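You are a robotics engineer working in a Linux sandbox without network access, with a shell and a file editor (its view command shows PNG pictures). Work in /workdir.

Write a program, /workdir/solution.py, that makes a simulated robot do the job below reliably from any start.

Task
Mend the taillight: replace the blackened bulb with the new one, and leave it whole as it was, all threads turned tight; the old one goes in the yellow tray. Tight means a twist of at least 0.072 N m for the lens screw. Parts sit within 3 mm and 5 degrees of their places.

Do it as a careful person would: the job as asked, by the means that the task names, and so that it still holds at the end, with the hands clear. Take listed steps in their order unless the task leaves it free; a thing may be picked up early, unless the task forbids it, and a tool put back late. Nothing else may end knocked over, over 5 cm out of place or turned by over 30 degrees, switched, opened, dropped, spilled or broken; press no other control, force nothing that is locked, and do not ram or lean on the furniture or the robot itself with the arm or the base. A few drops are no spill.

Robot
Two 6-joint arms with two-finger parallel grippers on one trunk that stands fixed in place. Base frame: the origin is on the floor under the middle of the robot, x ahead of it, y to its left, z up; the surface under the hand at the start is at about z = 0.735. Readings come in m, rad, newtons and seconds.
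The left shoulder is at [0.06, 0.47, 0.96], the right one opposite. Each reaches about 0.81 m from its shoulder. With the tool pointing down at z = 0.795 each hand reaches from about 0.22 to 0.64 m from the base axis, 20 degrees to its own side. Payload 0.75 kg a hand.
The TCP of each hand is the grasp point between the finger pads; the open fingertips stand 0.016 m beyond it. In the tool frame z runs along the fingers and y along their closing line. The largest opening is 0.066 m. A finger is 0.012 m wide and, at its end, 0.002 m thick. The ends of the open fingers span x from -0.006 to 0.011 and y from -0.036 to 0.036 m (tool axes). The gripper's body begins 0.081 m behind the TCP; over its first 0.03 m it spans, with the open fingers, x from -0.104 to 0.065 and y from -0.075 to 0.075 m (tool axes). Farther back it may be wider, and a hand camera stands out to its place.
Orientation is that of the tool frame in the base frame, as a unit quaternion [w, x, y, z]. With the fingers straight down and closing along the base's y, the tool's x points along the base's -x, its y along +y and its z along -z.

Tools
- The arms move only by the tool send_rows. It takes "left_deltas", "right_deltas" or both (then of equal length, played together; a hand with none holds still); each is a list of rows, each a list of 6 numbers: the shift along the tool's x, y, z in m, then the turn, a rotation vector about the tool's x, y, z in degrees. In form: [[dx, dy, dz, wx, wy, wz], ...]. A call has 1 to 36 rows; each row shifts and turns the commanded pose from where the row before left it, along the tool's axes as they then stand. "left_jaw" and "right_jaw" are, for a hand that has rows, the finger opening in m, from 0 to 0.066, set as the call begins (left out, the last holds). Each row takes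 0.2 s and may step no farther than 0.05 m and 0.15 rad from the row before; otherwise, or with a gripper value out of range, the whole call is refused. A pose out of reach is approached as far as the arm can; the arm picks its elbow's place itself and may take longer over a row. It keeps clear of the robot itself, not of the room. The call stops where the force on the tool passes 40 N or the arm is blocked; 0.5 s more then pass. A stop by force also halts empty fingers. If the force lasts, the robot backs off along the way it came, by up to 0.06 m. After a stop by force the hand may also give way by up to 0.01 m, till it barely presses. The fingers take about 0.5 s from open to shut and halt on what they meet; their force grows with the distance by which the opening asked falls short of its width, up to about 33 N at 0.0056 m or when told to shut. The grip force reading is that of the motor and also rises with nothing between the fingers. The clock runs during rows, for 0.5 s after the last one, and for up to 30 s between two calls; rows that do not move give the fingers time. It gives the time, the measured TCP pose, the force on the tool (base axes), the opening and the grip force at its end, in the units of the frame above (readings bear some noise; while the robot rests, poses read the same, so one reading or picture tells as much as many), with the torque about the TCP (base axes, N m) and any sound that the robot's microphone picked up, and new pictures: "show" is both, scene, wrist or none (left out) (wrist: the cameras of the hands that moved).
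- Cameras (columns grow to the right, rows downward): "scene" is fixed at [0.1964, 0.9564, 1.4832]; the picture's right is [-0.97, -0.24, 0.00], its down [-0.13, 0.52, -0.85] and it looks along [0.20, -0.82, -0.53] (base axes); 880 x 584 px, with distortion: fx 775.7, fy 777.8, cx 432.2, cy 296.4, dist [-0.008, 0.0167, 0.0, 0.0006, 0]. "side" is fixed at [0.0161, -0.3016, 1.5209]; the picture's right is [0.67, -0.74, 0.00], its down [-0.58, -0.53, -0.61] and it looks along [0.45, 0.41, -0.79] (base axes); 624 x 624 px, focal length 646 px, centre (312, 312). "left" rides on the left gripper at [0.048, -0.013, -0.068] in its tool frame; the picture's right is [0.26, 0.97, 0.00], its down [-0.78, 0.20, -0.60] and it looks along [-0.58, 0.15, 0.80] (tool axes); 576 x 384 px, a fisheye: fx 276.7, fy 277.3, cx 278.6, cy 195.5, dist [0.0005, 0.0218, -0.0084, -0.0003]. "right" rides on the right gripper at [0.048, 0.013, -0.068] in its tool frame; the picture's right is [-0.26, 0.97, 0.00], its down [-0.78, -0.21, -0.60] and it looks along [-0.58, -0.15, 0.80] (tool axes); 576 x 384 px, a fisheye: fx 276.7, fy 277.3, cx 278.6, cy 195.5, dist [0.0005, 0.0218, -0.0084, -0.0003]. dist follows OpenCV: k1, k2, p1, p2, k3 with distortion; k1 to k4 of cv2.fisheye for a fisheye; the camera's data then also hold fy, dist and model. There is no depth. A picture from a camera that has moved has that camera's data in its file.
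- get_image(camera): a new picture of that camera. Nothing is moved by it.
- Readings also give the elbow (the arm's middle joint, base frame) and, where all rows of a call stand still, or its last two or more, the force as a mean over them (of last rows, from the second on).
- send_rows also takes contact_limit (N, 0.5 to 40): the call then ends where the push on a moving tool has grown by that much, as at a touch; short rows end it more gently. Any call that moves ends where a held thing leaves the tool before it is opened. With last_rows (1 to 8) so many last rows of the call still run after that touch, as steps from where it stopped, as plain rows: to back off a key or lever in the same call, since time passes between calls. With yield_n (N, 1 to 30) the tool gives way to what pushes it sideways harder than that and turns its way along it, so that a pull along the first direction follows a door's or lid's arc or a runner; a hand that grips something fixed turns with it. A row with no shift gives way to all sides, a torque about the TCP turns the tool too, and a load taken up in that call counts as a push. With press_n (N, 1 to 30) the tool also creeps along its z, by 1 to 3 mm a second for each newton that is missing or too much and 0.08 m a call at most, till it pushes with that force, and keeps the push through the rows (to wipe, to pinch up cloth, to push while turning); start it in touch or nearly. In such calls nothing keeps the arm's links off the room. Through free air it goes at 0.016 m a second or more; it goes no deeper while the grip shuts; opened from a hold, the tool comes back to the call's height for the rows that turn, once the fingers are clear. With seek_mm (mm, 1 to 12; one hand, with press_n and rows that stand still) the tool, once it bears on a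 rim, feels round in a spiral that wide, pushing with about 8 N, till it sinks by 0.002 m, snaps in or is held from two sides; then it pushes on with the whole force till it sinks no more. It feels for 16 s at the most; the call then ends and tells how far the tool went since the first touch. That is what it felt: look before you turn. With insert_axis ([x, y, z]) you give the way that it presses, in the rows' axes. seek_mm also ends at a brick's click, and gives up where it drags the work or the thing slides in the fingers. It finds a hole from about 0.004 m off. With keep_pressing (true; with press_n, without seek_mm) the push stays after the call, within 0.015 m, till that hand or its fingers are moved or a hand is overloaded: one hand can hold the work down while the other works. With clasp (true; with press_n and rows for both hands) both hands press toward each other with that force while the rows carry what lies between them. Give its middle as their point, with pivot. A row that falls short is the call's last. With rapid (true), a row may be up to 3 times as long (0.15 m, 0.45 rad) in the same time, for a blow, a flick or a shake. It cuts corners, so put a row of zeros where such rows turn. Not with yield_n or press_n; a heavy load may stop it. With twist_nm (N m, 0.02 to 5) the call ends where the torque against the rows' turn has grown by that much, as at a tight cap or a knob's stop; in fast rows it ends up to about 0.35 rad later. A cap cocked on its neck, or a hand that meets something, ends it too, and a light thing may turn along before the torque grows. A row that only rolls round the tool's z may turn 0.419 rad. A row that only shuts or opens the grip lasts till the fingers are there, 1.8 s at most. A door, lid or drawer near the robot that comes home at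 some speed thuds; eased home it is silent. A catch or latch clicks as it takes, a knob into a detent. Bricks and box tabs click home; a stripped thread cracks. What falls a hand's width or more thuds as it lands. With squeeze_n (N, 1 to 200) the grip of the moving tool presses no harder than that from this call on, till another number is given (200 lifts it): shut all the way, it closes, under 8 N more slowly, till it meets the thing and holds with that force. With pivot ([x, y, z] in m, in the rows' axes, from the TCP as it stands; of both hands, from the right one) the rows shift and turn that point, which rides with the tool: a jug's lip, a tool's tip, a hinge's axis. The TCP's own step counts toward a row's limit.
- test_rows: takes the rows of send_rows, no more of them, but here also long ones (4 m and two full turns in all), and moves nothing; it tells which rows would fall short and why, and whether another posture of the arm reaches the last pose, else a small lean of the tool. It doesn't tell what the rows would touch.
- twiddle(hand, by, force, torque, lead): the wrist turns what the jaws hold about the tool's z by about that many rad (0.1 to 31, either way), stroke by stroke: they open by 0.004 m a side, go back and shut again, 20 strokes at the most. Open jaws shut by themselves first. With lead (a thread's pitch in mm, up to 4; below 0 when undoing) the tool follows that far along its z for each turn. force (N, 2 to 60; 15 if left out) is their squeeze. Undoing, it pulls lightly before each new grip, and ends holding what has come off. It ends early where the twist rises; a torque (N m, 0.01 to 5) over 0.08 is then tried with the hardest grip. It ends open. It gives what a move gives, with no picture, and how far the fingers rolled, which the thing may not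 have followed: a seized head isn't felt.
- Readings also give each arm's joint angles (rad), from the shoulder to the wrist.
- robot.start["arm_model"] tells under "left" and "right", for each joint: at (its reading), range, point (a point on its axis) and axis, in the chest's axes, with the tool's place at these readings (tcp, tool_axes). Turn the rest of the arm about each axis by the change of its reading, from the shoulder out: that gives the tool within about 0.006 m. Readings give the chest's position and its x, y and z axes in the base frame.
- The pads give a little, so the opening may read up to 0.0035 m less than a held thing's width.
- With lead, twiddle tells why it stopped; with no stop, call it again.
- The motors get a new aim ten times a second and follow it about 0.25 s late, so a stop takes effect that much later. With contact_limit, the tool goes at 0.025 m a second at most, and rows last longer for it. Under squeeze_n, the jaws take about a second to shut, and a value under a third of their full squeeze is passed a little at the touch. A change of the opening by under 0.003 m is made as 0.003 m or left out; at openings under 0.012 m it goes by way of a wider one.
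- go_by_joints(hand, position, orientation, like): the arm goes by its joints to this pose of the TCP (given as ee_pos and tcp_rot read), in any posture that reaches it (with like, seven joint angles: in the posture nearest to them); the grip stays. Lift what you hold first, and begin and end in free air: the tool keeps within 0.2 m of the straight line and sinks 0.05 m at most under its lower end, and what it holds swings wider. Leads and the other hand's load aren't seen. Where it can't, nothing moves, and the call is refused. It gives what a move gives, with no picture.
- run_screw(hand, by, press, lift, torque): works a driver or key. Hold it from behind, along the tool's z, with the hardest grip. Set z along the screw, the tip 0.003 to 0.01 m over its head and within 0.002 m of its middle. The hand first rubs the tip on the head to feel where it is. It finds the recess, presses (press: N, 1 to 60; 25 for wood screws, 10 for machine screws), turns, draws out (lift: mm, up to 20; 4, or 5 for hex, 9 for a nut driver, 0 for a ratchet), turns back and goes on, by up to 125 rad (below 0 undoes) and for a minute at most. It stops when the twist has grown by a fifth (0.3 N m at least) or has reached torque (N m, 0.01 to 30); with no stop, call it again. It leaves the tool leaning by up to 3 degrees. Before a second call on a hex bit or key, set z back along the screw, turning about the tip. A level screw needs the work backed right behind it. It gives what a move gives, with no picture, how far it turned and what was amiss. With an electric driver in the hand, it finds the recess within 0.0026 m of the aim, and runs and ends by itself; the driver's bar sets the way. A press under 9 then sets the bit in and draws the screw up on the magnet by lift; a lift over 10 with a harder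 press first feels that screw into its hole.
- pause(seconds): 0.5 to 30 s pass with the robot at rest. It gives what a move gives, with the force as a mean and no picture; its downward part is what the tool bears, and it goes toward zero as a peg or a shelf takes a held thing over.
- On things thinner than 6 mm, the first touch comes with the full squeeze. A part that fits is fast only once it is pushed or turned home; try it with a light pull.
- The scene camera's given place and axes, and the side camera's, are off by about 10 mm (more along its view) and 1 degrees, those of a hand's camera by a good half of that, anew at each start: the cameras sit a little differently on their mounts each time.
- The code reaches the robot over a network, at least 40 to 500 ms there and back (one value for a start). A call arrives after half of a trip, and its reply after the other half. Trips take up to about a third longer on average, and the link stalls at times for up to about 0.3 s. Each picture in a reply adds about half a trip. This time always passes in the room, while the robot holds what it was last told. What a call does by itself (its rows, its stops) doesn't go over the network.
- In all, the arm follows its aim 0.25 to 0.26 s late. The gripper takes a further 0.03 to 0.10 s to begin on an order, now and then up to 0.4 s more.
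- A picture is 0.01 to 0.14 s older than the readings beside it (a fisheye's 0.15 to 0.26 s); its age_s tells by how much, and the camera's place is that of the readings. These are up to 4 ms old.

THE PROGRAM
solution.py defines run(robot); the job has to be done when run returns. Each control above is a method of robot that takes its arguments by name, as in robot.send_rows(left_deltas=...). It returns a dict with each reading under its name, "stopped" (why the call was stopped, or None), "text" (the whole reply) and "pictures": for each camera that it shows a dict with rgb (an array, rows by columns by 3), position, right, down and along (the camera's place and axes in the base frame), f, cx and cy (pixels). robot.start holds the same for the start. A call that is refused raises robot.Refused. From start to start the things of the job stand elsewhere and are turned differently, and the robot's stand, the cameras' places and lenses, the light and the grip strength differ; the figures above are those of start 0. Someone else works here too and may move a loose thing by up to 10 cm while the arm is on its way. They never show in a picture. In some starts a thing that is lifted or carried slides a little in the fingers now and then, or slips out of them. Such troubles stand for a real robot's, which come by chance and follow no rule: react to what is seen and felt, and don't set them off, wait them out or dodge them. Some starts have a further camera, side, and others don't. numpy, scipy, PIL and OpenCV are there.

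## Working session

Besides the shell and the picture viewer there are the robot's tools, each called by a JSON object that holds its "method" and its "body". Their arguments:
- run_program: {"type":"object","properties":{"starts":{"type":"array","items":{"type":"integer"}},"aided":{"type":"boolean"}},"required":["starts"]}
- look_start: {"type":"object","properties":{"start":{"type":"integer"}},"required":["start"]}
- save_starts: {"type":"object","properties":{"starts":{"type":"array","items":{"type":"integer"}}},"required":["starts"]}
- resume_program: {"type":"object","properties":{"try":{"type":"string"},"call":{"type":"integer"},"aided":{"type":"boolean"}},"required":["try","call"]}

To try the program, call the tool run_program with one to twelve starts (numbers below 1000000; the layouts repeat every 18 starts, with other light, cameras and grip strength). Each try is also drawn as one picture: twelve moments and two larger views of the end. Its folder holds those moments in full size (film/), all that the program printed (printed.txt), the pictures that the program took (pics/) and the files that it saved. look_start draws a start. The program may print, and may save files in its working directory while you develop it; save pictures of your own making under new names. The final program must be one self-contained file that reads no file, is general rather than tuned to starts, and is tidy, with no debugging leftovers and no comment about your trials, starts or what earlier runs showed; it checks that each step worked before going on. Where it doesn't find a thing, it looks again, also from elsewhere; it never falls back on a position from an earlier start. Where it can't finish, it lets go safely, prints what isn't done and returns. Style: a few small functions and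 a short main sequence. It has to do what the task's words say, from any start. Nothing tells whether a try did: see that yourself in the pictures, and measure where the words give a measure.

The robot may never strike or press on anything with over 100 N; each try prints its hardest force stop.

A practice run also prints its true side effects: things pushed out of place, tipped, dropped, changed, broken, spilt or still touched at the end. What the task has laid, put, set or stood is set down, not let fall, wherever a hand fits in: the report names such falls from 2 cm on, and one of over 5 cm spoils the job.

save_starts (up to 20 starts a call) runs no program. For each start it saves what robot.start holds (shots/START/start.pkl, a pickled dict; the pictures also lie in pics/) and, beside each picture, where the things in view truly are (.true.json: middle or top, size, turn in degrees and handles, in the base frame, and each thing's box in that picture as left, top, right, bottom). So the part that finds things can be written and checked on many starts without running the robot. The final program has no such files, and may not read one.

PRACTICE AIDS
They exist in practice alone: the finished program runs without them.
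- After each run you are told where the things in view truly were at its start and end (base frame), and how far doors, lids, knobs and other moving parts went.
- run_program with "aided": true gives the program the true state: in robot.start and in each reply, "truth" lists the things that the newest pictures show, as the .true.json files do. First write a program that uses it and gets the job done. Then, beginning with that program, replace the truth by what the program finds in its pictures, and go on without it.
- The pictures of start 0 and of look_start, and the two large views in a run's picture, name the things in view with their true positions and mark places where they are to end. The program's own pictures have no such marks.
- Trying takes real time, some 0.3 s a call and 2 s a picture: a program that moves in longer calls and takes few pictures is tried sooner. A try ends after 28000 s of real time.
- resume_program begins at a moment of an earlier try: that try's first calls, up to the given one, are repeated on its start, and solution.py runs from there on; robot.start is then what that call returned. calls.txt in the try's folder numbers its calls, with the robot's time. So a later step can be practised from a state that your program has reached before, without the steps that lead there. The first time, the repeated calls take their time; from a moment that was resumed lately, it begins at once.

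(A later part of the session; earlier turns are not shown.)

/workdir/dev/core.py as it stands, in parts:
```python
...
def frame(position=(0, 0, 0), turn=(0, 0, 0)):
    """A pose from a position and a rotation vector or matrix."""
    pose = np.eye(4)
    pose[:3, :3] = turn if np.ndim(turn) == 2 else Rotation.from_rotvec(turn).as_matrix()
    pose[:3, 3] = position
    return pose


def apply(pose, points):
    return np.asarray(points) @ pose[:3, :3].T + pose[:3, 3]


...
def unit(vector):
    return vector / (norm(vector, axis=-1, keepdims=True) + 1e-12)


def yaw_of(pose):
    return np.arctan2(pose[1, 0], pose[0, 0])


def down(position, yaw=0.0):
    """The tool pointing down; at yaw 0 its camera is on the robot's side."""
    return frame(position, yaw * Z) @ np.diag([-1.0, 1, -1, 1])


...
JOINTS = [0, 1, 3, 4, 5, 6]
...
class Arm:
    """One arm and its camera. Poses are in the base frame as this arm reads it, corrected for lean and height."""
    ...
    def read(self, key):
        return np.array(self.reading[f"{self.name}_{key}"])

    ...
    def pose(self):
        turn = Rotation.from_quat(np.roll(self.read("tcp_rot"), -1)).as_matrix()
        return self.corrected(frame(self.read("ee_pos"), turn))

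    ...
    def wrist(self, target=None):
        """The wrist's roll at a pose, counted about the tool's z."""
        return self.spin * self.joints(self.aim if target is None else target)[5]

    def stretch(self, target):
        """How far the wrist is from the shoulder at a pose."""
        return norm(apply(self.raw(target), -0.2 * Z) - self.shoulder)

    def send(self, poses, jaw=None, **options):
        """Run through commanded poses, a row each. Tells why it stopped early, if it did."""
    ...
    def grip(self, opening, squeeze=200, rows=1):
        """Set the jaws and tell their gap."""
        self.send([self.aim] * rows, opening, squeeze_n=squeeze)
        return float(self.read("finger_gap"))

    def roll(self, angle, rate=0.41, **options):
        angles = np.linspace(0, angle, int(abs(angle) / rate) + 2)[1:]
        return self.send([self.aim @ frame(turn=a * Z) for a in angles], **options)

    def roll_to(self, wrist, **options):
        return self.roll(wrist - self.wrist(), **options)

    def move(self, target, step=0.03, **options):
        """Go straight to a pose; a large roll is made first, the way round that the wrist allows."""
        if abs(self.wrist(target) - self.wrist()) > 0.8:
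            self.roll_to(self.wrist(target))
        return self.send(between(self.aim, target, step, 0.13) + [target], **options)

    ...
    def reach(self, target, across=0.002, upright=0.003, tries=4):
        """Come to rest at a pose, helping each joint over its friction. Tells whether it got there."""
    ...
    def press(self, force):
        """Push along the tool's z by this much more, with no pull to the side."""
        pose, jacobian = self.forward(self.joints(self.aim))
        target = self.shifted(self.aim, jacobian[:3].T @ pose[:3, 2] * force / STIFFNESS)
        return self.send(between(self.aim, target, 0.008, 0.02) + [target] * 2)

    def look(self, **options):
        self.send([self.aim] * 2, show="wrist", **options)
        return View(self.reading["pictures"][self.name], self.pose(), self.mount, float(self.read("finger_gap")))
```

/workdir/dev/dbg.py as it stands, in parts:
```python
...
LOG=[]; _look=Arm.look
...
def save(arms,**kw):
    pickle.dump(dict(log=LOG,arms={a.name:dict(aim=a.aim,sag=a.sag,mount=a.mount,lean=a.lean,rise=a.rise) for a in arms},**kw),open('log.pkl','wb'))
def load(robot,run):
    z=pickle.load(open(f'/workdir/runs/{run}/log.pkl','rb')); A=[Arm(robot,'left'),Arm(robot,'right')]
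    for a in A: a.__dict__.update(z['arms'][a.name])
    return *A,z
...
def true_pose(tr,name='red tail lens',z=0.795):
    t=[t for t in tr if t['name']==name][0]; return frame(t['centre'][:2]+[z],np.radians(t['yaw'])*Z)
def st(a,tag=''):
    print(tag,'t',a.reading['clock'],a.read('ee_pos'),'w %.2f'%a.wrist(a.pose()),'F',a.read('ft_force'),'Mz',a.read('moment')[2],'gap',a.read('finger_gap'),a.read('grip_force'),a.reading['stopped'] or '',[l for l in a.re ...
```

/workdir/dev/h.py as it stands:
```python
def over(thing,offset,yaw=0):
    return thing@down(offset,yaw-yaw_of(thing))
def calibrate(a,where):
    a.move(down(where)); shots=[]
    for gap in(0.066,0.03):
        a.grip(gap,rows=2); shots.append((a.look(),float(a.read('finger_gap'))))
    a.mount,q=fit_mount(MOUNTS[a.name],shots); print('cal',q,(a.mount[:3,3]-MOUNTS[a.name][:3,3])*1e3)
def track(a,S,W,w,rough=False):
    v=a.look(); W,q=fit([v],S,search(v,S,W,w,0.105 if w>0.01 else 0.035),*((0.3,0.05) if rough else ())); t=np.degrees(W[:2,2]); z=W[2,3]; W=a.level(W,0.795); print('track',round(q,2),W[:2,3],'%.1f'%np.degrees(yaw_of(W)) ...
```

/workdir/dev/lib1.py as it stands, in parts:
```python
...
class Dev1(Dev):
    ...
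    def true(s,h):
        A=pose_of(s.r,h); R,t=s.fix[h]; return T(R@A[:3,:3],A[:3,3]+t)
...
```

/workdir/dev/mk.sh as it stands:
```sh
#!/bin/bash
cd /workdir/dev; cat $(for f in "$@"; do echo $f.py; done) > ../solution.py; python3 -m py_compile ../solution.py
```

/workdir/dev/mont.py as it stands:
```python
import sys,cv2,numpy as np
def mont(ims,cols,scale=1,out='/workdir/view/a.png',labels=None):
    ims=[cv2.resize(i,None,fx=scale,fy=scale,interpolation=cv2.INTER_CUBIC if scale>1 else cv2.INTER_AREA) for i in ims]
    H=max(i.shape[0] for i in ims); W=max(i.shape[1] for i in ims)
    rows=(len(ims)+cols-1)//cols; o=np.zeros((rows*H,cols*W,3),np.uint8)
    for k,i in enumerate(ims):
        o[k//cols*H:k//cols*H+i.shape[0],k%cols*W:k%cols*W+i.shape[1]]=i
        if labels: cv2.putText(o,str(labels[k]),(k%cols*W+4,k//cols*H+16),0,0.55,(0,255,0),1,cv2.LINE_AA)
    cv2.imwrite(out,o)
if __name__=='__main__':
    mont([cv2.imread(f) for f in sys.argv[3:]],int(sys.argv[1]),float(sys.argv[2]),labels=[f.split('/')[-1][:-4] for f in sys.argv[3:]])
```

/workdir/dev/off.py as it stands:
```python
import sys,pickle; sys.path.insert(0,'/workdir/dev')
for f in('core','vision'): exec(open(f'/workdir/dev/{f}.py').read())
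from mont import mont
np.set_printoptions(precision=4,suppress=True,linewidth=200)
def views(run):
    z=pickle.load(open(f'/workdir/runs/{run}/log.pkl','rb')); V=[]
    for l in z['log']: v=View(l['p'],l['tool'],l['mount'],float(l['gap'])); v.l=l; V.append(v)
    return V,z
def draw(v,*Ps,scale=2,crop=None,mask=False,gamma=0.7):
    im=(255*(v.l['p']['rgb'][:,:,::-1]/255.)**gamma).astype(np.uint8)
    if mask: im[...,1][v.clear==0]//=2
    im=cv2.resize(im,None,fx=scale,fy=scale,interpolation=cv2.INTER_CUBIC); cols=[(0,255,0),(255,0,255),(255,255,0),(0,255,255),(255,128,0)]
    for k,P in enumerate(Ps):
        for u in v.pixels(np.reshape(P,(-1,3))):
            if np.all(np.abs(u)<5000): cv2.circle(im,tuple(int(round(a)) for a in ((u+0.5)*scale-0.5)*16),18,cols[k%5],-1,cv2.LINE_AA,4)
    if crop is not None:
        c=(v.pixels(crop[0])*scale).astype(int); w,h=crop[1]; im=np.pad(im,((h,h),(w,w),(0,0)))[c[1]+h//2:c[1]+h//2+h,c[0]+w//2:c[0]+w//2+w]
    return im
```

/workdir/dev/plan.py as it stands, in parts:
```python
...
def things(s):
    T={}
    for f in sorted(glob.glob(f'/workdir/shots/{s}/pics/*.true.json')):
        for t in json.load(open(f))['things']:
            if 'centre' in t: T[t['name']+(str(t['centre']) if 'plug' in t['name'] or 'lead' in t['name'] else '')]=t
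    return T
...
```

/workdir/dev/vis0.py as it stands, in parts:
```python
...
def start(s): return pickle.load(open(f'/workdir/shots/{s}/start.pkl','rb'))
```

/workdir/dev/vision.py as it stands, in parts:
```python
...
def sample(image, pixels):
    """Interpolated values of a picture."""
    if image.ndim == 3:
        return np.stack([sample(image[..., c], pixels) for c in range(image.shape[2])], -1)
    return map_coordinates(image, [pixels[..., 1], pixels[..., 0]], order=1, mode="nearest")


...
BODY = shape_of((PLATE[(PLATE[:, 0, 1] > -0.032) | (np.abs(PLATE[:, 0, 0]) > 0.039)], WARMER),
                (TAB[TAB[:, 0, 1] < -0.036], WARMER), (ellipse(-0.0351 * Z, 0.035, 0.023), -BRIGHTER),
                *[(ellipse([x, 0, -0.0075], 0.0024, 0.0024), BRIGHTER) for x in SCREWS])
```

{"method": "resume_program", "body": {"try": "025_start6", "call": 298, "aided": true}}

```text
start 6: the program ran to its end; ended at 738 s after 63 calls; force stops 0; side effects: tail lens is still touched; picture: runs/028_start6/film.png
truly, at the start (base frame, m): taillight body middle [0.351, -0.014, 0.767], turned -103.0 degrees; red tail lens middle [0.358, -0.015, 0.773], turned -103.0 degrees; new bulb middle [0.322, -0.201, 0.754], turned -106.0 degrees; lens screw middle [0.368, 0.029, 0.787], turned -103.0 degrees; lens screw middle [0.347, -0.06, 0.787], turned -103.0 degrees; yellow tray top [0.379, 0.145, 0.749], turned -85.0 degrees; orange cross screwdriver middle [0.26, -0.208, 0.76], turned -85.0 degrees; taillight parts board middle [0.337, -0.06, 0.746], turned -85.0 degrees; yellow tray middle [0.379, 0.145, 0.76], turned -85.0 degrees; taillight leaflet middle [0.669, -0.072, 0.868], turned -107.0 degrees
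truly, at the end (base frame, m): taillight body middle [0.331, -0.005, 0.767], turned -9.0 degrees; red tail lens middle [0.436, -0.211, 0.872], turned -87.0 degrees; new bulb middle [0.322, -0.2, 0.754], turned -106.0 degrees; lens screw middle [0.434, -0.165, 0.887], turned -155.0 degrees; lens screw middle [0.438, -0.257, 0.884], turned -123.0 degrees; blackened bulb middle [0.332, 0.001, 0.773], turned -121.0 degrees; yellow tray top [0.379, 0.145, 0.749], turned -85.0 degrees; taillight parts board middle [0.337, -0.06, 0.746], turned -85.0 degrees; yellow tray middle [0.379, 0.145, 0.76], turned -85.0 degrees; orange cross screwdriver middle [0.26, -0.208, 0.76], turned -85.0 degrees; taillight leaflet middle [0.669, -0.072, 0.868], turned -107.0 degrees; yellow plug middle [0.559, -0.529, 0.741], turned -90.0 degrees; yellow patch lead middle [0.464, -0.565, 0.737]; yellow plug middle [0.559, -0.601, 0.741], turned -90.0 degrees
True
track 0.8 [0.3412 0.0155] -100.2 [ 0.0239 -0.0692] 0.7936
True
track 0.73 [0.3411 0.0154] -100.2 [-0.117   0.0274] 0.7953
True
 t 625.9 [0.3418 0.015  0.7881] w 2.80 F [-4.   5.8  0. ] Mz -0.02 gap 0.034 0.0  
0.0221
 t 631.4 [0.3428 0.0142 0.7895] w 2.80 F [ 2.5 -2.4 15.6] Mz 0.0 gap 0.0221 12.1  
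 t 635.4 [0.3389 0.0187 0.7792] w -2.79 F [ 2.2 -1.4  9. ] Mz -0.02 gap 0.0186 15.5  
[('taillight', [0.335, 0.007, 0.767], 137.0, 0), ('blackened', [0.331, 0.002, 0.773], 161.0, 0)]
0.02
 t 647.4 [0.341  0.0167 0.7826] w 2.80 F [ 3.7 -6.   8.4] Mz -0.04 gap 0.02 13.1  
 t 651.1 [0.3411 0.0172 0.7825] w -2.78 F [-0.4  0.1  6.6] Mz -0.1 gap 0.02 12.3  
[('taillight', [0.338, -0.001, 0.767], 59.0, 0), ('blackened', [0.332, 0.003, 0.773], 120.0, 0)]
0.0213
 t 663.2 [0.3418 0.0155 0.7855] w 2.80 F [ 1.8 -1.9 11.6] Mz 0.0 gap 0.0213 13.1  
 t 667.0 [0.3412 0.016  0.7827] w -2.77 F [-0.4 -0.2  8.2] Mz -0.13 gap 0.0197 13.8  
[('taillight', [0.329, -0.003, 0.767], -39.0, 0), ('blackened', [0.333, 0.002, 0.773], 66.0, 0)]
0.0208
 t 679.0 [0.3416 0.0162 0.7832] w 2.81 F [ 1.4 -2.5  7. ] Mz -0.01 gap 0.0205 16.0  
 t 682.7 [0.3408 0.0176 0.7833] w -2.78 F [-2.4  4.6  7.9] Mz -0.07 gap 0.0205 16.5  
[('taillight', [0.329, 0.003, 0.767], -109.0, 0), ('blackened', [0.335, 0.001, 0.773], 26.0, 0)]
0.0219
 t 694.4 [0.3425 0.0152 0.7869] w 2.80 F [ 0.2 -1.4 11.8] Mz 0.04 gap 0.0216 15.6  
 t 698.0 [0.3404 0.0167 0.7838] w -2.78 F [-1.2  1.6  9.2] Mz -0.08 gap 0.0205 16.0  
[('taillight', [0.334, 0.006, 0.767], 163.0, 0), ('blackened', [0.332, 0.0, 0.773], -28.0, 0)]
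0.0211
 t 710.3 [0.3415 0.0164 0.7839] w 2.80 F [ 2.3 -4.7 10.6] Mz 0.04 gap 0.0208 16.3  
 t 714.0 [0.3418 0.0161 0.7835] w -2.78 F [-0.4  1.   7.3] Mz -0.14 gap 0.0205 15.8  
[('taillight', [0.339, -0.001, 0.767], 82.0, 0), ('blackened', [0.333, 0.0, 0.773], -69.0, 0)]
0.0213
 t 725.8 [0.3425 0.0151 0.7862] w 2.80 F [-0.7  1.3 10.6] Mz -0.03 gap 0.0213 11.9  
 t 729.5 [0.3403 0.0169 0.783 ] w -2.78 F [ 3.4 -5.3 10.1] Mz -0.09 gap 0.0203 13.7  
[('taillight', [0.331, -0.005, 0.767], -9.0, 0), ('blackened', [0.332, 0.001, 0.773], -121.0, 0)]
```

```bash
cd /workdir/dev; cat > t4.py <<'E'
def run(robot):
    L,R,z=load(robot,'025_start6'); a=L; a.sag=np.array([0,-0.01,0.004,0,0,0]); B=z['B']; B[:2,3]=[0.342,0.013]; B[:3,:3]=frame(turn=-1.76*Z)[:3,:3]
    a.move(frame([-0.01,0.01,0.07])@a.aim); a.grip(0.066); a.roll_to(0.5); yaw=yaw_of(a.aim)+np.pi
    print(a.reach(over(B,[0,0,0.05],yaw))); B=track(a,BODY,B,0.02)
    print(a.reach(over(B,[0,0,0.02],yaw))); B=track(a,BODY,B,0.006); a.grip(0.034); a.roll_to(2.8); yaw=yaw_of(a.aim)+np.pi
    T=over(B,[0,0,-0.014],yaw)@frame([0,0,-0.009])
    for i in range(8):
        a.reach(T,0.001,0.0015,4); z0=a.pose()[2,3]; g=a.grip(0,200,2); c=a.aim; a.press(7); z1=a.pose()[2,3]; a.roll(-5.6); print(g,'%.4f %.4f %.4f'%(z0,z1,a.pose()[2,3]),a.read('ft_force'),a.read('moment')[2],a.read('finger_gap'),a.read('grip_force')); a.move(c@frame(turn=-5.6*Z)); a.grip(0.032); a.roll_to(2.8); print(things(a,'black','body'))
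    save([L,R],B=B)
E
./mk.sh core vision dbg h t4
```

```text
(no output)
```

{"method": "resume_program", "body": {"try": "025_start6", "call": 298, "aided": true}}

```text
start 6: the program ran to its end; ended at 760 s after 78 calls; force stops 0; side effects: tail lens is still touched; picture: runs/029_start6/film.png
truly, at the start (base frame, m): taillight body middle [0.351, -0.014, 0.767], turned -103.0 degrees; red tail lens middle [0.358, -0.015, 0.773], turned -103.0 degrees; new bulb middle [0.322, -0.201, 0.754], turned -106.0 degrees; lens screw middle [0.368, 0.029, 0.787], turned -103.0 degrees; lens screw middle [0.347, -0.06, 0.787], turned -103.0 degrees; yellow tray top [0.379, 0.145, 0.749], turned -85.0 degrees; orange cross screwdriver middle [0.26, -0.208, 0.76], turned -85.0 degrees; taillight parts board middle [0.337, -0.06, 0.746], turned -85.0 degrees; yellow tray middle [0.379, 0.145, 0.76], turned -85.0 degrees; taillight leaflet middle [0.669, -0.072, 0.868], turned -107.0 degrees
truly, at the end (base frame, m): taillight body middle [0.339, -0.012, 0.767], turned 33.0 degrees; red tail lens middle [0.436, -0.211, 0.872], turned -87.0 degrees; new bulb middle [0.322, -0.201, 0.754], turned -106.0 degrees; lens screw middle [0.434, -0.165, 0.887], turned -155.0 degrees; lens screw middle [0.438, -0.257, 0.884], turned -123.0 degrees; blackened bulb middle [0.335, -0.007, 0.773], turned -66.0 degrees; yellow tray top [0.378, 0.144, 0.749], turned -85.0 degrees; taillight parts board middle [0.337, -0.06, 0.746], turned -85.0 degrees; yellow tray middle [0.378, 0.144, 0.76], turned -85.0 degrees; orange cross screwdriver middle [0.26, -0.208, 0.76], turned -85.0 degrees; taillight leaflet middle [0.669, -0.072, 0.868], turned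 -107.0 degrees; yellow plug middle [0.559, -0.529, 0.741], turned -90.0 degrees; yellow patch lead middle [0.464, -0.565, 0.737]; yellow plug middle [0.559, -0.601, 0.741], turned -90.0 degrees
True
track 0.83 [0.3412 0.0153] -100.2 [ 0.0814 -0.0932] 0.7935
True
track 0.8 [0.3412 0.0152] -100.3 [-0.1203  0.011 ] 0.7954
0.0219 0.7906 0.7912 0.7909 [ 0.3  1.1 11. ] -0.19 0.0219 32.9
[('taillight', [0.335, 0.005, 0.767], -174.0, 0), ('blackened', [0.336, -0.001, 0.773], -142.0, 0)]
0.0224 0.7899 0.7902 0.7892 [-2.3  3.5  9.1] -0.14 0.0221 33.2
[('taillight', [0.341, -0.002, 0.767], 104.0, 0), ('blackened', [0.335, -0.003, 0.773], 171.0, 0)]
0.0216 0.7908 0.7909 0.7906 [ 1.1  0.2 10.8] -0.2 0.0216 33.1
[('taillight', [0.338, -0.008, 0.767], 33.0, 0), ('blackened', [0.335, -0.003, 0.773], 131.0, 0)]
0.0221 0.7908 0.7910 0.7910 [-1.5  4.5 11.6] -0.16 0.0221 32.8
[('taillight', [0.331, -0.009, 0.767], -37.0, 0), ('blackened', [0.335, -0.004, 0.773], 92.0, 0)]
0.0224 0.7899 0.7910 0.7905 [ 2.4 -1.  12.5] -0.1 0.0224 32.5
[('taillight', [0.329, -0.003, 0.767], -109.0, 0), ('blackened', [0.335, -0.005, 0.773], 52.0, 0)]
0.0219 0.7898 0.7901 0.7899 [ 1.7 -1.1 11.8] -0.16 0.0219 33.2
[('taillight', [0.335, 0.001, 0.767], 179.0, 0), ('blackened', [0.335, -0.006, 0.773], 13.0, 0)]
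0.0221 0.7903 0.7907 0.7907 [-2.8  4.7 11. ] -0.19 0.0221 33.0
[('taillight', [0.342, -0.004, 0.767], 107.0, 0), ('blackened', [0.336, -0.006, 0.773], -26.0, 0)]
0.0224 0.7901 0.7903 0.7904 [-1.9  3.2 10.2] -0.18 0.0224 32.6
[('taillight', [0.339, -0.012, 0.767], 33.0, 0), ('blackened', [0.335, -0.007, 0.773], -66.0, 0)]
```

```bash
cd /workdir/dev
cat > t4.py <<'E'
def yaws(a):
    for _ in range(2):
        tr=a.robot.get_image(camera='scene')['truth']+a.robot.get_image(camera=a.name)['truth']; d={t['name'][:9]:t for t in tr if 'body' in t['name'] or 'black' in t['name']}
        if len(d)==2: return np.array([d['taillight']['yaw'],d['blackened']['yaw']]),d['blackened']['centre'][2]
    return np.array([np.nan]*2),0
def run(robot):
    L,R,z=load(robot,'025_start6'); a=L; a.sag=np.array([0,-0.01,0.004,0,0,0]); B=z['B']; B[:2,3]=[0.342,0.013]; B[:3,:3]=frame(turn=-1.76*Z)[:3,:3]
    a.move(frame([-0.01,0.01,0.07])@a.aim); a.grip(0.066); a.roll_to(0.5); yaw=yaw_of(a.aim)+np.pi
    print(a.reach(over(B,[0,0,0.05],yaw))); B=track(a,BODY,B,0.02)
    print(a.reach(over(B,[0,0,0.02],yaw))); B=track(a,BODY,B,0.006); a.grip(0.034); a.roll_to(2.8); yaw=yaw_of(a.aim)+np.pi
    T=over(B,[0,0,-0.014],yaw)@frame([0,0,-0.009])
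    for sq,P,ang,rate,n in((200,7,0.7,0.05,6),(200,7,0.7,0.41,4),(15,4,0.7,0.41,4),(200,14,1.4,0.41,3),(200,7,1.4,0.1,3)):
        a.reach(T,0.001,0.0015,4); g=a.grip(0,sq,3); c=a.aim; a.press(P); y,_=yaws(a); print('--',sq,P,ang,rate,a.read('ft_force')[2])
        for k in range(n):
            a.roll(-ang,rate); y1,zz=yaws(a); d=(y1-y+90)%360-90; y=y1; print('body %.0f rel %.0f'%(d[0],d[1]-d[0]),zz,a.read('ft_force'),a.read('moment'),'%.4f'%a.pose()[2,3])
        a.move(c@frame(turn=-ang*n*Z)); a.grip(0.032); a.roll_to(2.8)
    save([L,R],B=B)
E
./mk.sh core vision dbg h t4
```

```text
(no output)
```

{"method": "resume_program", "body": {"try": "025_start6", "call": 298, "aided": true}}

```text
start 6: the program ran to its end; ended at 779 s after 125 calls; force stops 0; side effects: tail lens is still touched; tail blown is still touched; picture: runs/030_start6/film.png
truly, at the start (base frame, m): taillight body middle [0.351, -0.014, 0.767], turned -103.0 degrees; red tail lens middle [0.358, -0.015, 0.773], turned -103.0 degrees; new bulb middle [0.322, -0.201, 0.754], turned -106.0 degrees; lens screw middle [0.368, 0.029, 0.787], turned -103.0 degrees; lens screw middle [0.347, -0.06, 0.787], turned -103.0 degrees; yellow tray top [0.379, 0.145, 0.749], turned -85.0 degrees; orange cross screwdriver middle [0.26, -0.208, 0.76], turned -85.0 degrees; taillight parts board middle [0.337, -0.06, 0.746], turned -85.0 degrees; yellow tray middle [0.379, 0.145, 0.76], turned -85.0 degrees; taillight leaflet middle [0.669, -0.072, 0.868], turned -107.0 degrees
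truly, at the end (base frame, m): taillight body middle [0.31, -0.005, 0.767], turned 126.0 degrees; red tail lens middle [0.436, -0.211, 0.872], turned -87.0 degrees; new bulb middle [0.322, -0.2, 0.754], turned -106.0 degrees; lens screw middle [0.434, -0.165, 0.887], turned -155.0 degrees; lens screw middle [0.438, -0.257, 0.884], turned -123.0 degrees; blackened bulb middle [0.304, -0.009, 0.773], turned 39.0 degrees; yellow tray top [0.378, 0.145, 0.749], turned -85.0 degrees; taillight parts board middle [0.337, -0.06, 0.746], turned -85.0 degrees; yellow tray middle [0.378, 0.145, 0.76], turned -85.0 degrees; orange cross screwdriver middle [0.26, -0.208, 0.76], turned -85.0 degrees; taillight leaflet middle [0.669, -0.072, 0.868], turned -107.0 degrees; yellow plug middle [0.559, -0.529, 0.741], turned -90.0 degrees; yellow patch lead middle [0.464, -0.565, 0.737]; yellow plug middle [0.559, -0.601, 0.741], turned -90.0 degrees
True
track 0.86 [0.3412 0.0154] -100.4 [ 0.0113 -0.0178] 0.7934
True
track 0.75 [0.3411 0.0152] -100.3 [-0.042   0.0595] 0.7955
-- 200 7 0.7 0.05 12.2
body 3 rel 37 0.773 [ 0.3  0.8 11.9] [ 0.15 -0.09 -0.11] 0.7903
body 3 rel 37 0.773 [ 0.1  2.3 10.4] [-0.01 -0.11 -0.1 ] 0.7903
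body 2 rel 38 0.773 [-1.8  2.1 11.6] [-0.04 -0.16 -0.07] 0.7902
body 1 rel 39 0.773 [ 2.3 -5.  12.7] [ 0.26 -0.11 -0.1 ] 0.7902
body 3 rel 37 0.773 [0.5 1.2 9.9] [ 0.25 -0.24 -0.13] 0.7903
body 2 rel 38 0.773 [ 4.7 -5.4 12.3] [ 0.41 -0.04 -0.12] 0.7903
-- 200 7 0.7 0.41 13.2
body 32 rel 7 0.773 [-3.2  6.1  9.5] [-0.19 -0.31 -0.13] 0.7886
body 32 rel 8 0.773 [ 0.7 -2.  10.4] [ 0.14  0.06 -0.16] 0.7885
body 33 rel 7 0.773 [ 2.  -1.7 10. ] [ 0.25  0.   -0.1 ] 0.7885
body 31 rel 9 0.773 [-3.5  6.7  9.7] [-0.12 -0.37 -0.12] 0.7885
-- 15 4 0.7 0.41 6.0
body 32 rel 6 0.773 [ 1.9 -2.9  7. ] [ 0.18 -0.02 -0.11] 0.7905
body 10 rel 7 0.773 [-2.   4.7  3.5] [-0.24 -0.05 -0.02] 0.7898
body 5 rel 2 0.773 [ 1.6 -3.6  0.4] [ 0.05 -0.06  0.01] 0.7878
body 0 rel 0 0.773 [ 1.2 -1.7  0.5] [0.02 0.03 0.  ] 0.7878
-- 200 14 1.4 0.41 22.3
body 2 rel 0 0.773 [ 2.5 -3.9 16.4] [ 0.07 -0.02 -0.16] 0.7852
body 28 rel 0 0.773 [ 3.1 -4.2 12.8] [-0.04 -0.05 -0.2 ] 0.7818
body 53 rel -1 0.773 [ 0.6 -0.3 11.1] [-0.17 -0.12 -0.18] 0.7801
-- 200 7 1.4 0.1 12.2
body 8 rel 0 0.773 [ 0.6 -1.   1.4] [ 0.13  0.1  -0.03] 0.7819
body 3 rel 0 0.773 [-0.7  0.4 -0.7] [ 0.08  0.02 -0.04] 0.7812
body 1 rel 0 0.773 [ 2.4 -3.7  0.4] [ 0.17  0.11 -0.04] 0.7819
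```

```bash
cd /workdir/dev; python3 - <<'E'
import json,glob,cv2,numpy as np
from mont import mont
best=[]
for f in glob.glob('/workdir/shots/*/pics/*scene.true.json')+glob.glob('/workdir/shots/*/pics/*side.true.json'):
    for t in json.load(open(f))['things']:
        if 'leaflet' in t['name'] and 'box' in t: b=t['box']; best.append(((b[2]-b[0])*(b[3]-b[1]),f,b))
best.sort(reverse=True); I=[]
for _,f,b in best[:2]:
    im=cv2.imread(f.replace('.true.json','.png')); print(f,b); I.append(im[max(b[1],0):b[3],max(b[0],0):b[2]])
mont(I,2,2.3)
E
```

```text
/workdir/shots/2/pics/000_scene.true.json [485, 40, 882, 473]
/workdir/shots/4/pics/000_scene.true.json [-17, 32, 400, 443]
```

View /workdir/view/a.png

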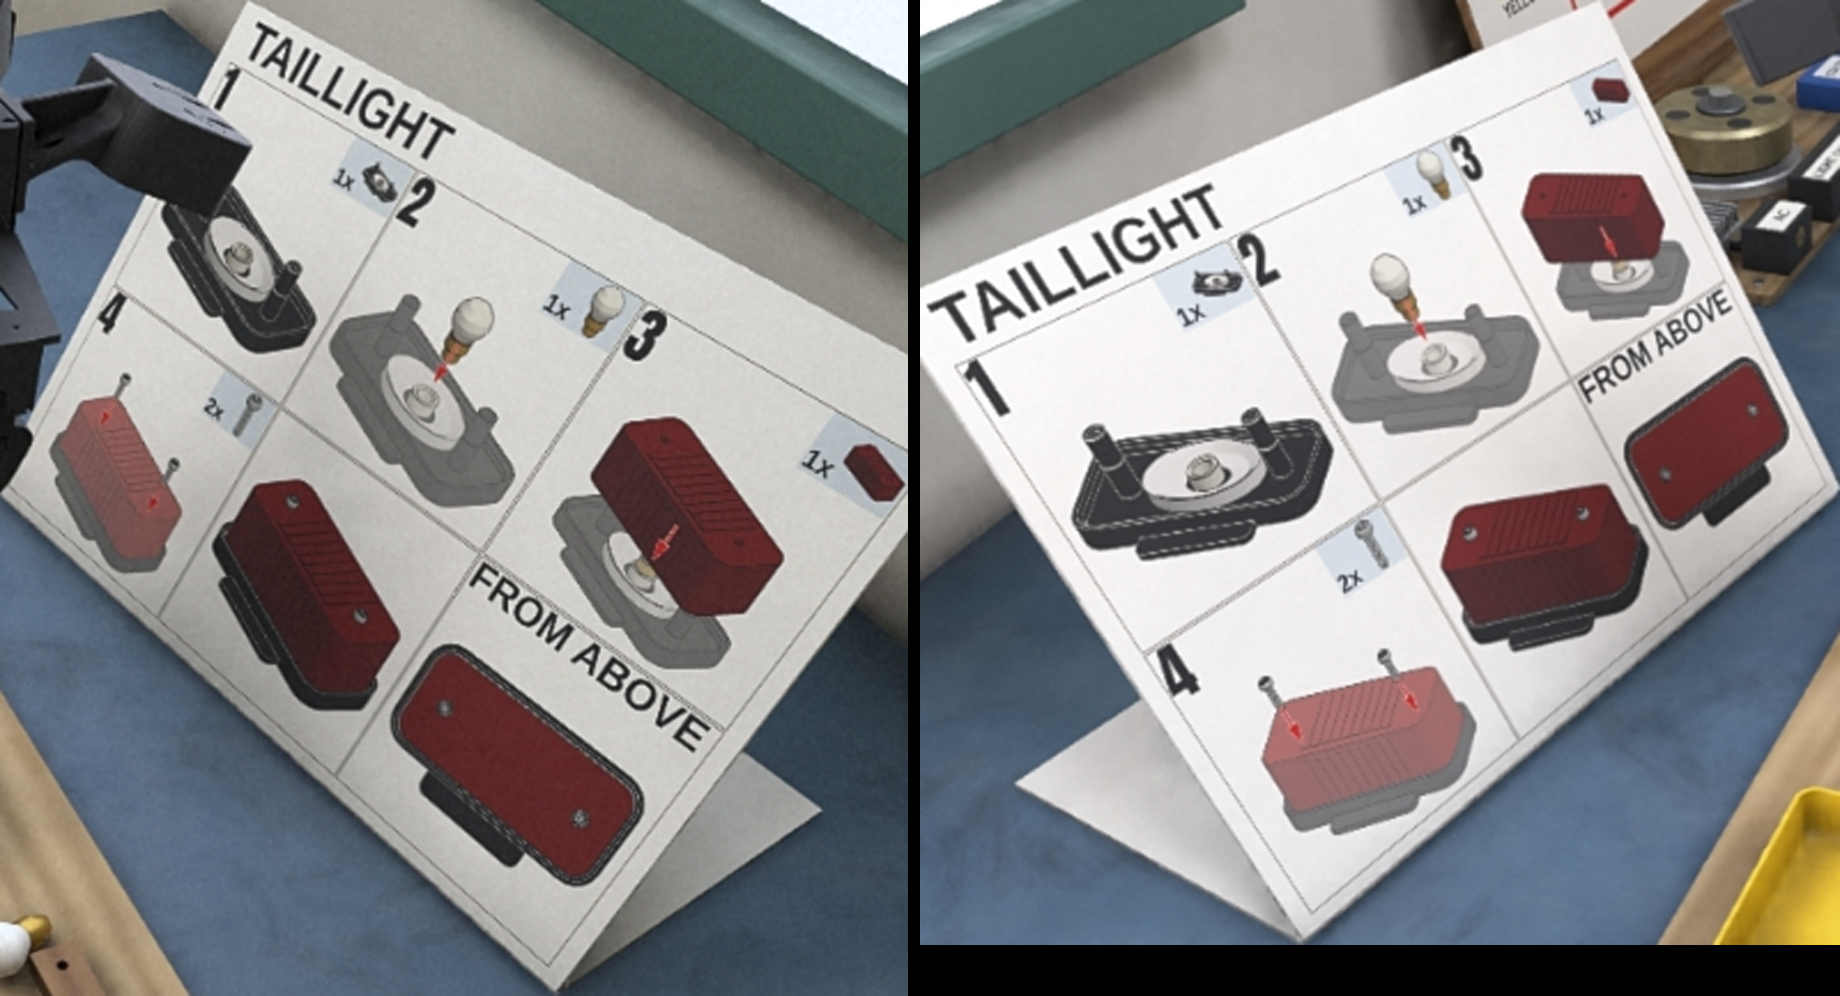

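```bash
cd /workdir/dev
python3 - <<'E'
s=open('t4.py').read()
s=s[:s.index('    for sq,P')]+'''    a.reach(T,0.001,0.0015,4); a.grip(0,200,3); st(a)
    for k in range(4): a.move(frame(0.006*Z)@a.aim); a.send([a.aim]*3); print(a.read('mean force'),a.pose()[2,3],things(a,'black','body'))
    a.move(frame(-0.024*Z)@a.aim); a.grip(0.04); a.move(frame(0.08*Z)@a.aim)
    save([L,R],B=B)
'''
open('t4.py','w').write(s)
E
./mk.sh core vision dbg h t4
```

```text
(no output)
```

{"method": "resume_program", "body": {"try": "025_start6", "call": 298, "aided": true}}

```text
start 6: the program ran to its end; ended at 652 s after 31 calls; force stops 0; side effects: tail lens is still touched; picture: runs/031_start6/film.png
truly, at the start (base frame, m): taillight body middle [0.351, -0.014, 0.767], turned -103.0 degrees; red tail lens middle [0.358, -0.015, 0.773], turned -103.0 degrees; new bulb middle [0.322, -0.201, 0.754], turned -106.0 degrees; lens screw middle [0.368, 0.029, 0.787], turned -103.0 degrees; lens screw middle [0.347, -0.06, 0.787], turned -103.0 degrees; yellow tray top [0.379, 0.145, 0.749], turned -85.0 degrees; orange cross screwdriver middle [0.26, -0.208, 0.76], turned -85.0 degrees; taillight parts board middle [0.337, -0.06, 0.746], turned -85.0 degrees; yellow tray middle [0.379, 0.145, 0.76], turned -85.0 degrees; taillight leaflet middle [0.669, -0.072, 0.868], turned -107.0 degrees
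truly, at the end (base frame, m): taillight body middle [0.328, -0.004, 0.767], turned -103.0 degrees; red tail lens middle [0.436, -0.211, 0.872], turned -87.0 degrees; new bulb middle [0.322, -0.2, 0.754], turned -106.0 degrees; lens screw middle [0.434, -0.165, 0.887], turned -155.0 degrees; lens screw middle [0.438, -0.257, 0.884], turned -123.0 degrees; blackened bulb middle [0.335, -0.005, 0.773], turned -103.0 degrees; yellow tray top [0.379, 0.145, 0.749], turned -85.0 degrees; taillight parts board middle [0.337, -0.06, 0.746], turned -85.0 degrees; yellow tray middle [0.379, 0.145, 0.76], turned -85.0 degrees; orange cross screwdriver middle [0.26, -0.208, 0.76], turned -85.0 degrees; taillight leaflet middle [0.669, -0.072, 0.868], turned -107.0 degrees; yellow plug middle [0.559, -0.529, 0.741], turned -90.0 degrees; yellow patch lead middle [0.464, -0.565, 0.737]; yellow plug middle [0.559, -0.601, 0.741], turned -90.0 degrees
True
track 0.8 [0.3412 0.0155] -100.2 [ 0.0239 -0.0692] 0.7936
True
track 0.74 [0.3411 0.0154] -100.3 [-0.0888  0.1391] 0.7954
 t 631.0 [0.3413 0.0155 0.7907] w 2.80 F [-2.4  2.1  0.1] Mz -0.02 gap 0.0219 32.5  
[ 0.06 -0.28 -2.53] 0.7913962622544348 [('taillight', [0.326, 0.0, 0.768], -103.0, 0), ('blackened', [0.332, -0.002, 0.773], -103.0, 0)]
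[ 1.25 -2.51 -3.9 ] 0.7923962622544348 [('taillight', [0.325, 0.002, 0.769], -103.0, 1), ('blackened', [0.331, 0.0, 0.775], -103.0, 1)]
[ 1.47 -2.05 -6.24] 0.7947962622544348 [('taillight', [0.324, 0.003, 0.771], -103.0, 1), ('blackened', [0.331, 0.002, 0.777], -103.0, 1)]
[ 1.6  -2.64 -5.85] 0.8008962622544348 [('taillight', [0.324, 0.003, 0.778], -103.0, 1), ('blackened', [0.331, 0.002, 0.783], -103.0, 1)]
```

```bash
cd /workdir/dev
cat > t5.py <<'E'
def run(robot):
    a=Arm(robot,'left'); c=robot.start['pictures']['scene']; out=[]
    p=np.array([0.3,0.3,1.0]); v=unit(p-np.array(c['position'])); x=unit(np.cross(v,Z)); z=np.cross(v,x); z*=-np.sign(z[2])
    for k,gap in((0,0.066),(1,0.066),(1,0.0),(2,0.022)):
        T=frame(p,np.array([x,np.cross(z,x),z]).T)@frame(turn=(k-1)*np.pi/2*Z); print(a.wrist(T),a.stretch(T))
        a.move(T,jaw=gap); a.reach(T); out.append((robot.get_image(camera='scene')['pictures']['scene'],a.pose()))
    pickle.dump(out,open('hand.pkl','wb'))
E
./mk.sh core vision dbg h t5
```

```text
(no output)
```

{"method": "run_program", "body": {"starts": [6]}}

```text
start 6: the program ran to its end; ended at 24 s after 16 calls; force stops 0; side effects: none; picture: runs/032_start6/film.png
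truly, at the start (base frame, m): taillight body middle [0.351, -0.014, 0.767], turned -103.0 degrees; red tail lens middle [0.358, -0.015, 0.773], turned -103.0 degrees; new bulb middle [0.322, -0.201, 0.754], turned -106.0 degrees; lens screw middle [0.368, 0.029, 0.787], turned -103.0 degrees; lens screw middle [0.347, -0.06, 0.787], turned -103.0 degrees; yellow tray top [0.379, 0.145, 0.749], turned -85.0 degrees; orange cross screwdriver middle [0.26, -0.208, 0.76], turned -85.0 degrees; taillight parts board middle [0.337, -0.06, 0.746], turned -85.0 degrees; yellow tray middle [0.379, 0.145, 0.76], turned -85.0 degrees; taillight leaflet middle [0.669, -0.072, 0.868], turned -107.0 degrees
truly, at the end (base frame, m): taillight body middle [0.351, -0.014, 0.767], turned -103.0 degrees; red tail lens middle [0.358, -0.015, 0.773], turned -103.0 degrees; new bulb middle [0.322, -0.201, 0.754], turned -106.0 degrees; lens screw middle [0.368, 0.029, 0.787], turned -103.0 degrees; lens screw middle [0.347, -0.06, 0.787], turned -103.0 degrees; yellow tray top [0.379, 0.145, 0.749], turned -85.0 degrees; orange cross screwdriver middle [0.26, -0.208, 0.76], turned -85.0 degrees; taillight parts board middle [0.337, -0.06, 0.746], turned -85.0 degrees; yellow tray middle [0.379, 0.145, 0.76], turned -85.0 degrees; orange work shirt middle [0.539, 0.445, 0.781], its own corners (two of the hem, then the upper outer ends) [[0.499, 0.485, 0.737], [0.433, 0.411, 0.737], [0.555, 0.385, 0.736], [0.463, 0.552, 0.736]], the middle of its top edge [0.54, 0.447, 0.737], 12% lying open; taillight leaflet middle [0.669, -0.072, 0.868], turned -107.0 degrees
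1.7555936949038011 0.3734308381364796
-2.9563172541932605 0.3734308381364796
-2.9563172553625954 0.3734308381364796
-1.3853521536137272 0.3734308381364796
```

```bash
cd /workdir/dev; python3 - <<'E'
from off import *
O=pickle.load(open('/workdir/runs/032_start6/hand.pkl','rb')); I=[]
for k,(p,T) in enumerate(O):
    R=np.array([p['right'],p['down'],p['along']]); u,w=np.meshgrid(np.arange(-140,140,0.5),np.arange(-240,30,0.5))
    ax=1 if k in(0,3) else 0
    P=np.zeros(u.shape+(3,)); P[...,ax]=u/1e3; P[...,2]=w/1e3
    c=(apply(T,P)-p['position'])@R.T; px=c[...,:2]/c[...,2:]*[p['f'],p.get('fy',p['f'])]+[p['cx'],p['cy']]
    im=(255*(sample(p['rgb'].astype(float),px)/255)**0.55).astype(np.uint8)[...,::-1].copy()
    for x in range(-100,101,50): cv2.line(im,(280+2*x,0),(280+2*x,540),(0,255,0) if x else (0,0,255),1)
    for z in range(-200,1,50): cv2.line(im,(0,480+2*z),(560,480+2*z),(0,255,0) if z else (0,0,255),1)
    I.append(im)
mont([I[i] for i in(0,1,3)],3,1,labels=['y->','x->','y->'])
E
```

```text
(no output)
```

View /workdir/view/a.png

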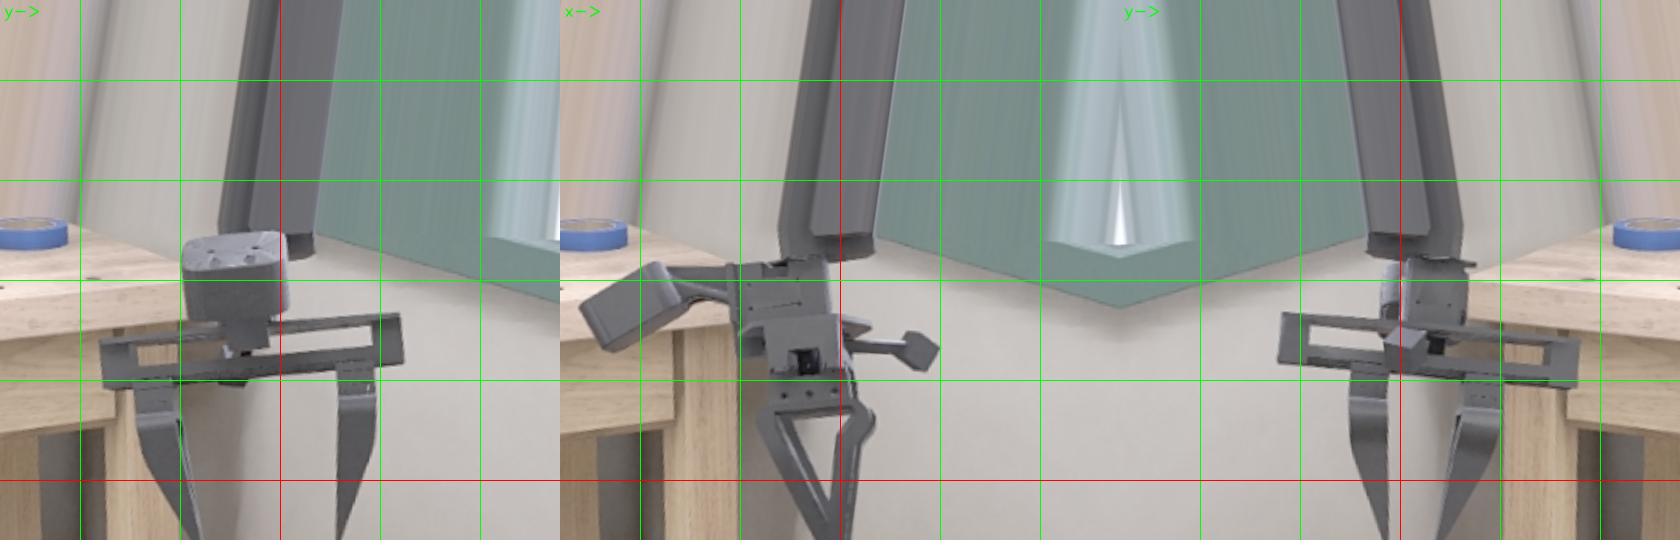

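```bash
cd /workdir/dev
cat > t5.py <<'E'
def tilted(p,az,tilt): return down(p,az)@frame(turn=tilt*Y)
def run(robot):
    A=[Arm(robot,'left'),Arm(robot,'right')]; W=true_pose(sum([robot.get_image(camera=c)['truth'] for c in('scene','left','right')],[])); p=W[:3,3]
    for a,s in zip(A,(1,-1)): a.move(down([0.25,0.35*s,1.0]))
    for a,s in zip(A,(1,-1)):
        calibrate(a,[0.24,0.11*s,0.88]); a.grip(0.066); az=np.arctan2(*(p-a.shoulder)[1::-1])
        for daz,tilt,roll,back,up in((0,0.1,0,0.0,0.1),(0,0.1,1.5,0.0,0.06),(0,0.1,-1.5,0.02,0.1),(0,0.1,2.7,0,0.08),(0,-0.3,0,0.1,0.12),(0,0.5,0,0.03,0.1),(0.6,0.5,0,0.04,0.08),(-0.6,0.5,0,0.04,0.08),(-0.55*s,0.9,0,0.03,0.07),(0,0.9,0,0.05,0.1),(0,0.8,2.5,0.08,0.08),(0,0.2,0,0.05,0.2)):
            T=tilted(p+up*Z-back*np.array([np.cos(az+daz),np.sin(az+daz),0]),az+daz,tilt)@frame(turn=roll*Z)
            if a.stretch(T)>0.59 or abs(a.wrist(T))>2.9: print('skip',a.stretch(T),a.wrist(T)); continue
            ok=a.reach(T,0.004,0.004,2); a.look(); LOG[-1]['q']=a.read('joint angles')[JOINTS]; print(ok,end=' ')
        a.move(down([0.25,0.35*s,1.0]))
    save(A,W=W,start={k:v for k,v in robot.start.items() if k!='pictures'})
E
./mk.sh core vision dbg h t5; python3 -c "
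exec(open('core.py').read()); print(down([0,0,0],0)@frame(turn=0.5*Y))"
```

```text
[[-0.87758256  0.         -0.47942554  0.        ]
 [ 0.          1.          0.          0.        ]
 [ 0.47942554  0.         -0.87758256  0.        ]
 [ 0.          0.          0.          1.        ]]
```

```bash
cd /workdir/dev; sed -i 's/frame(turn=tilt\*Y)/frame(turn=-tilt*Y)/' t5.py; ./mk.sh core vision dbg h t5
```

```text
(no output)
```

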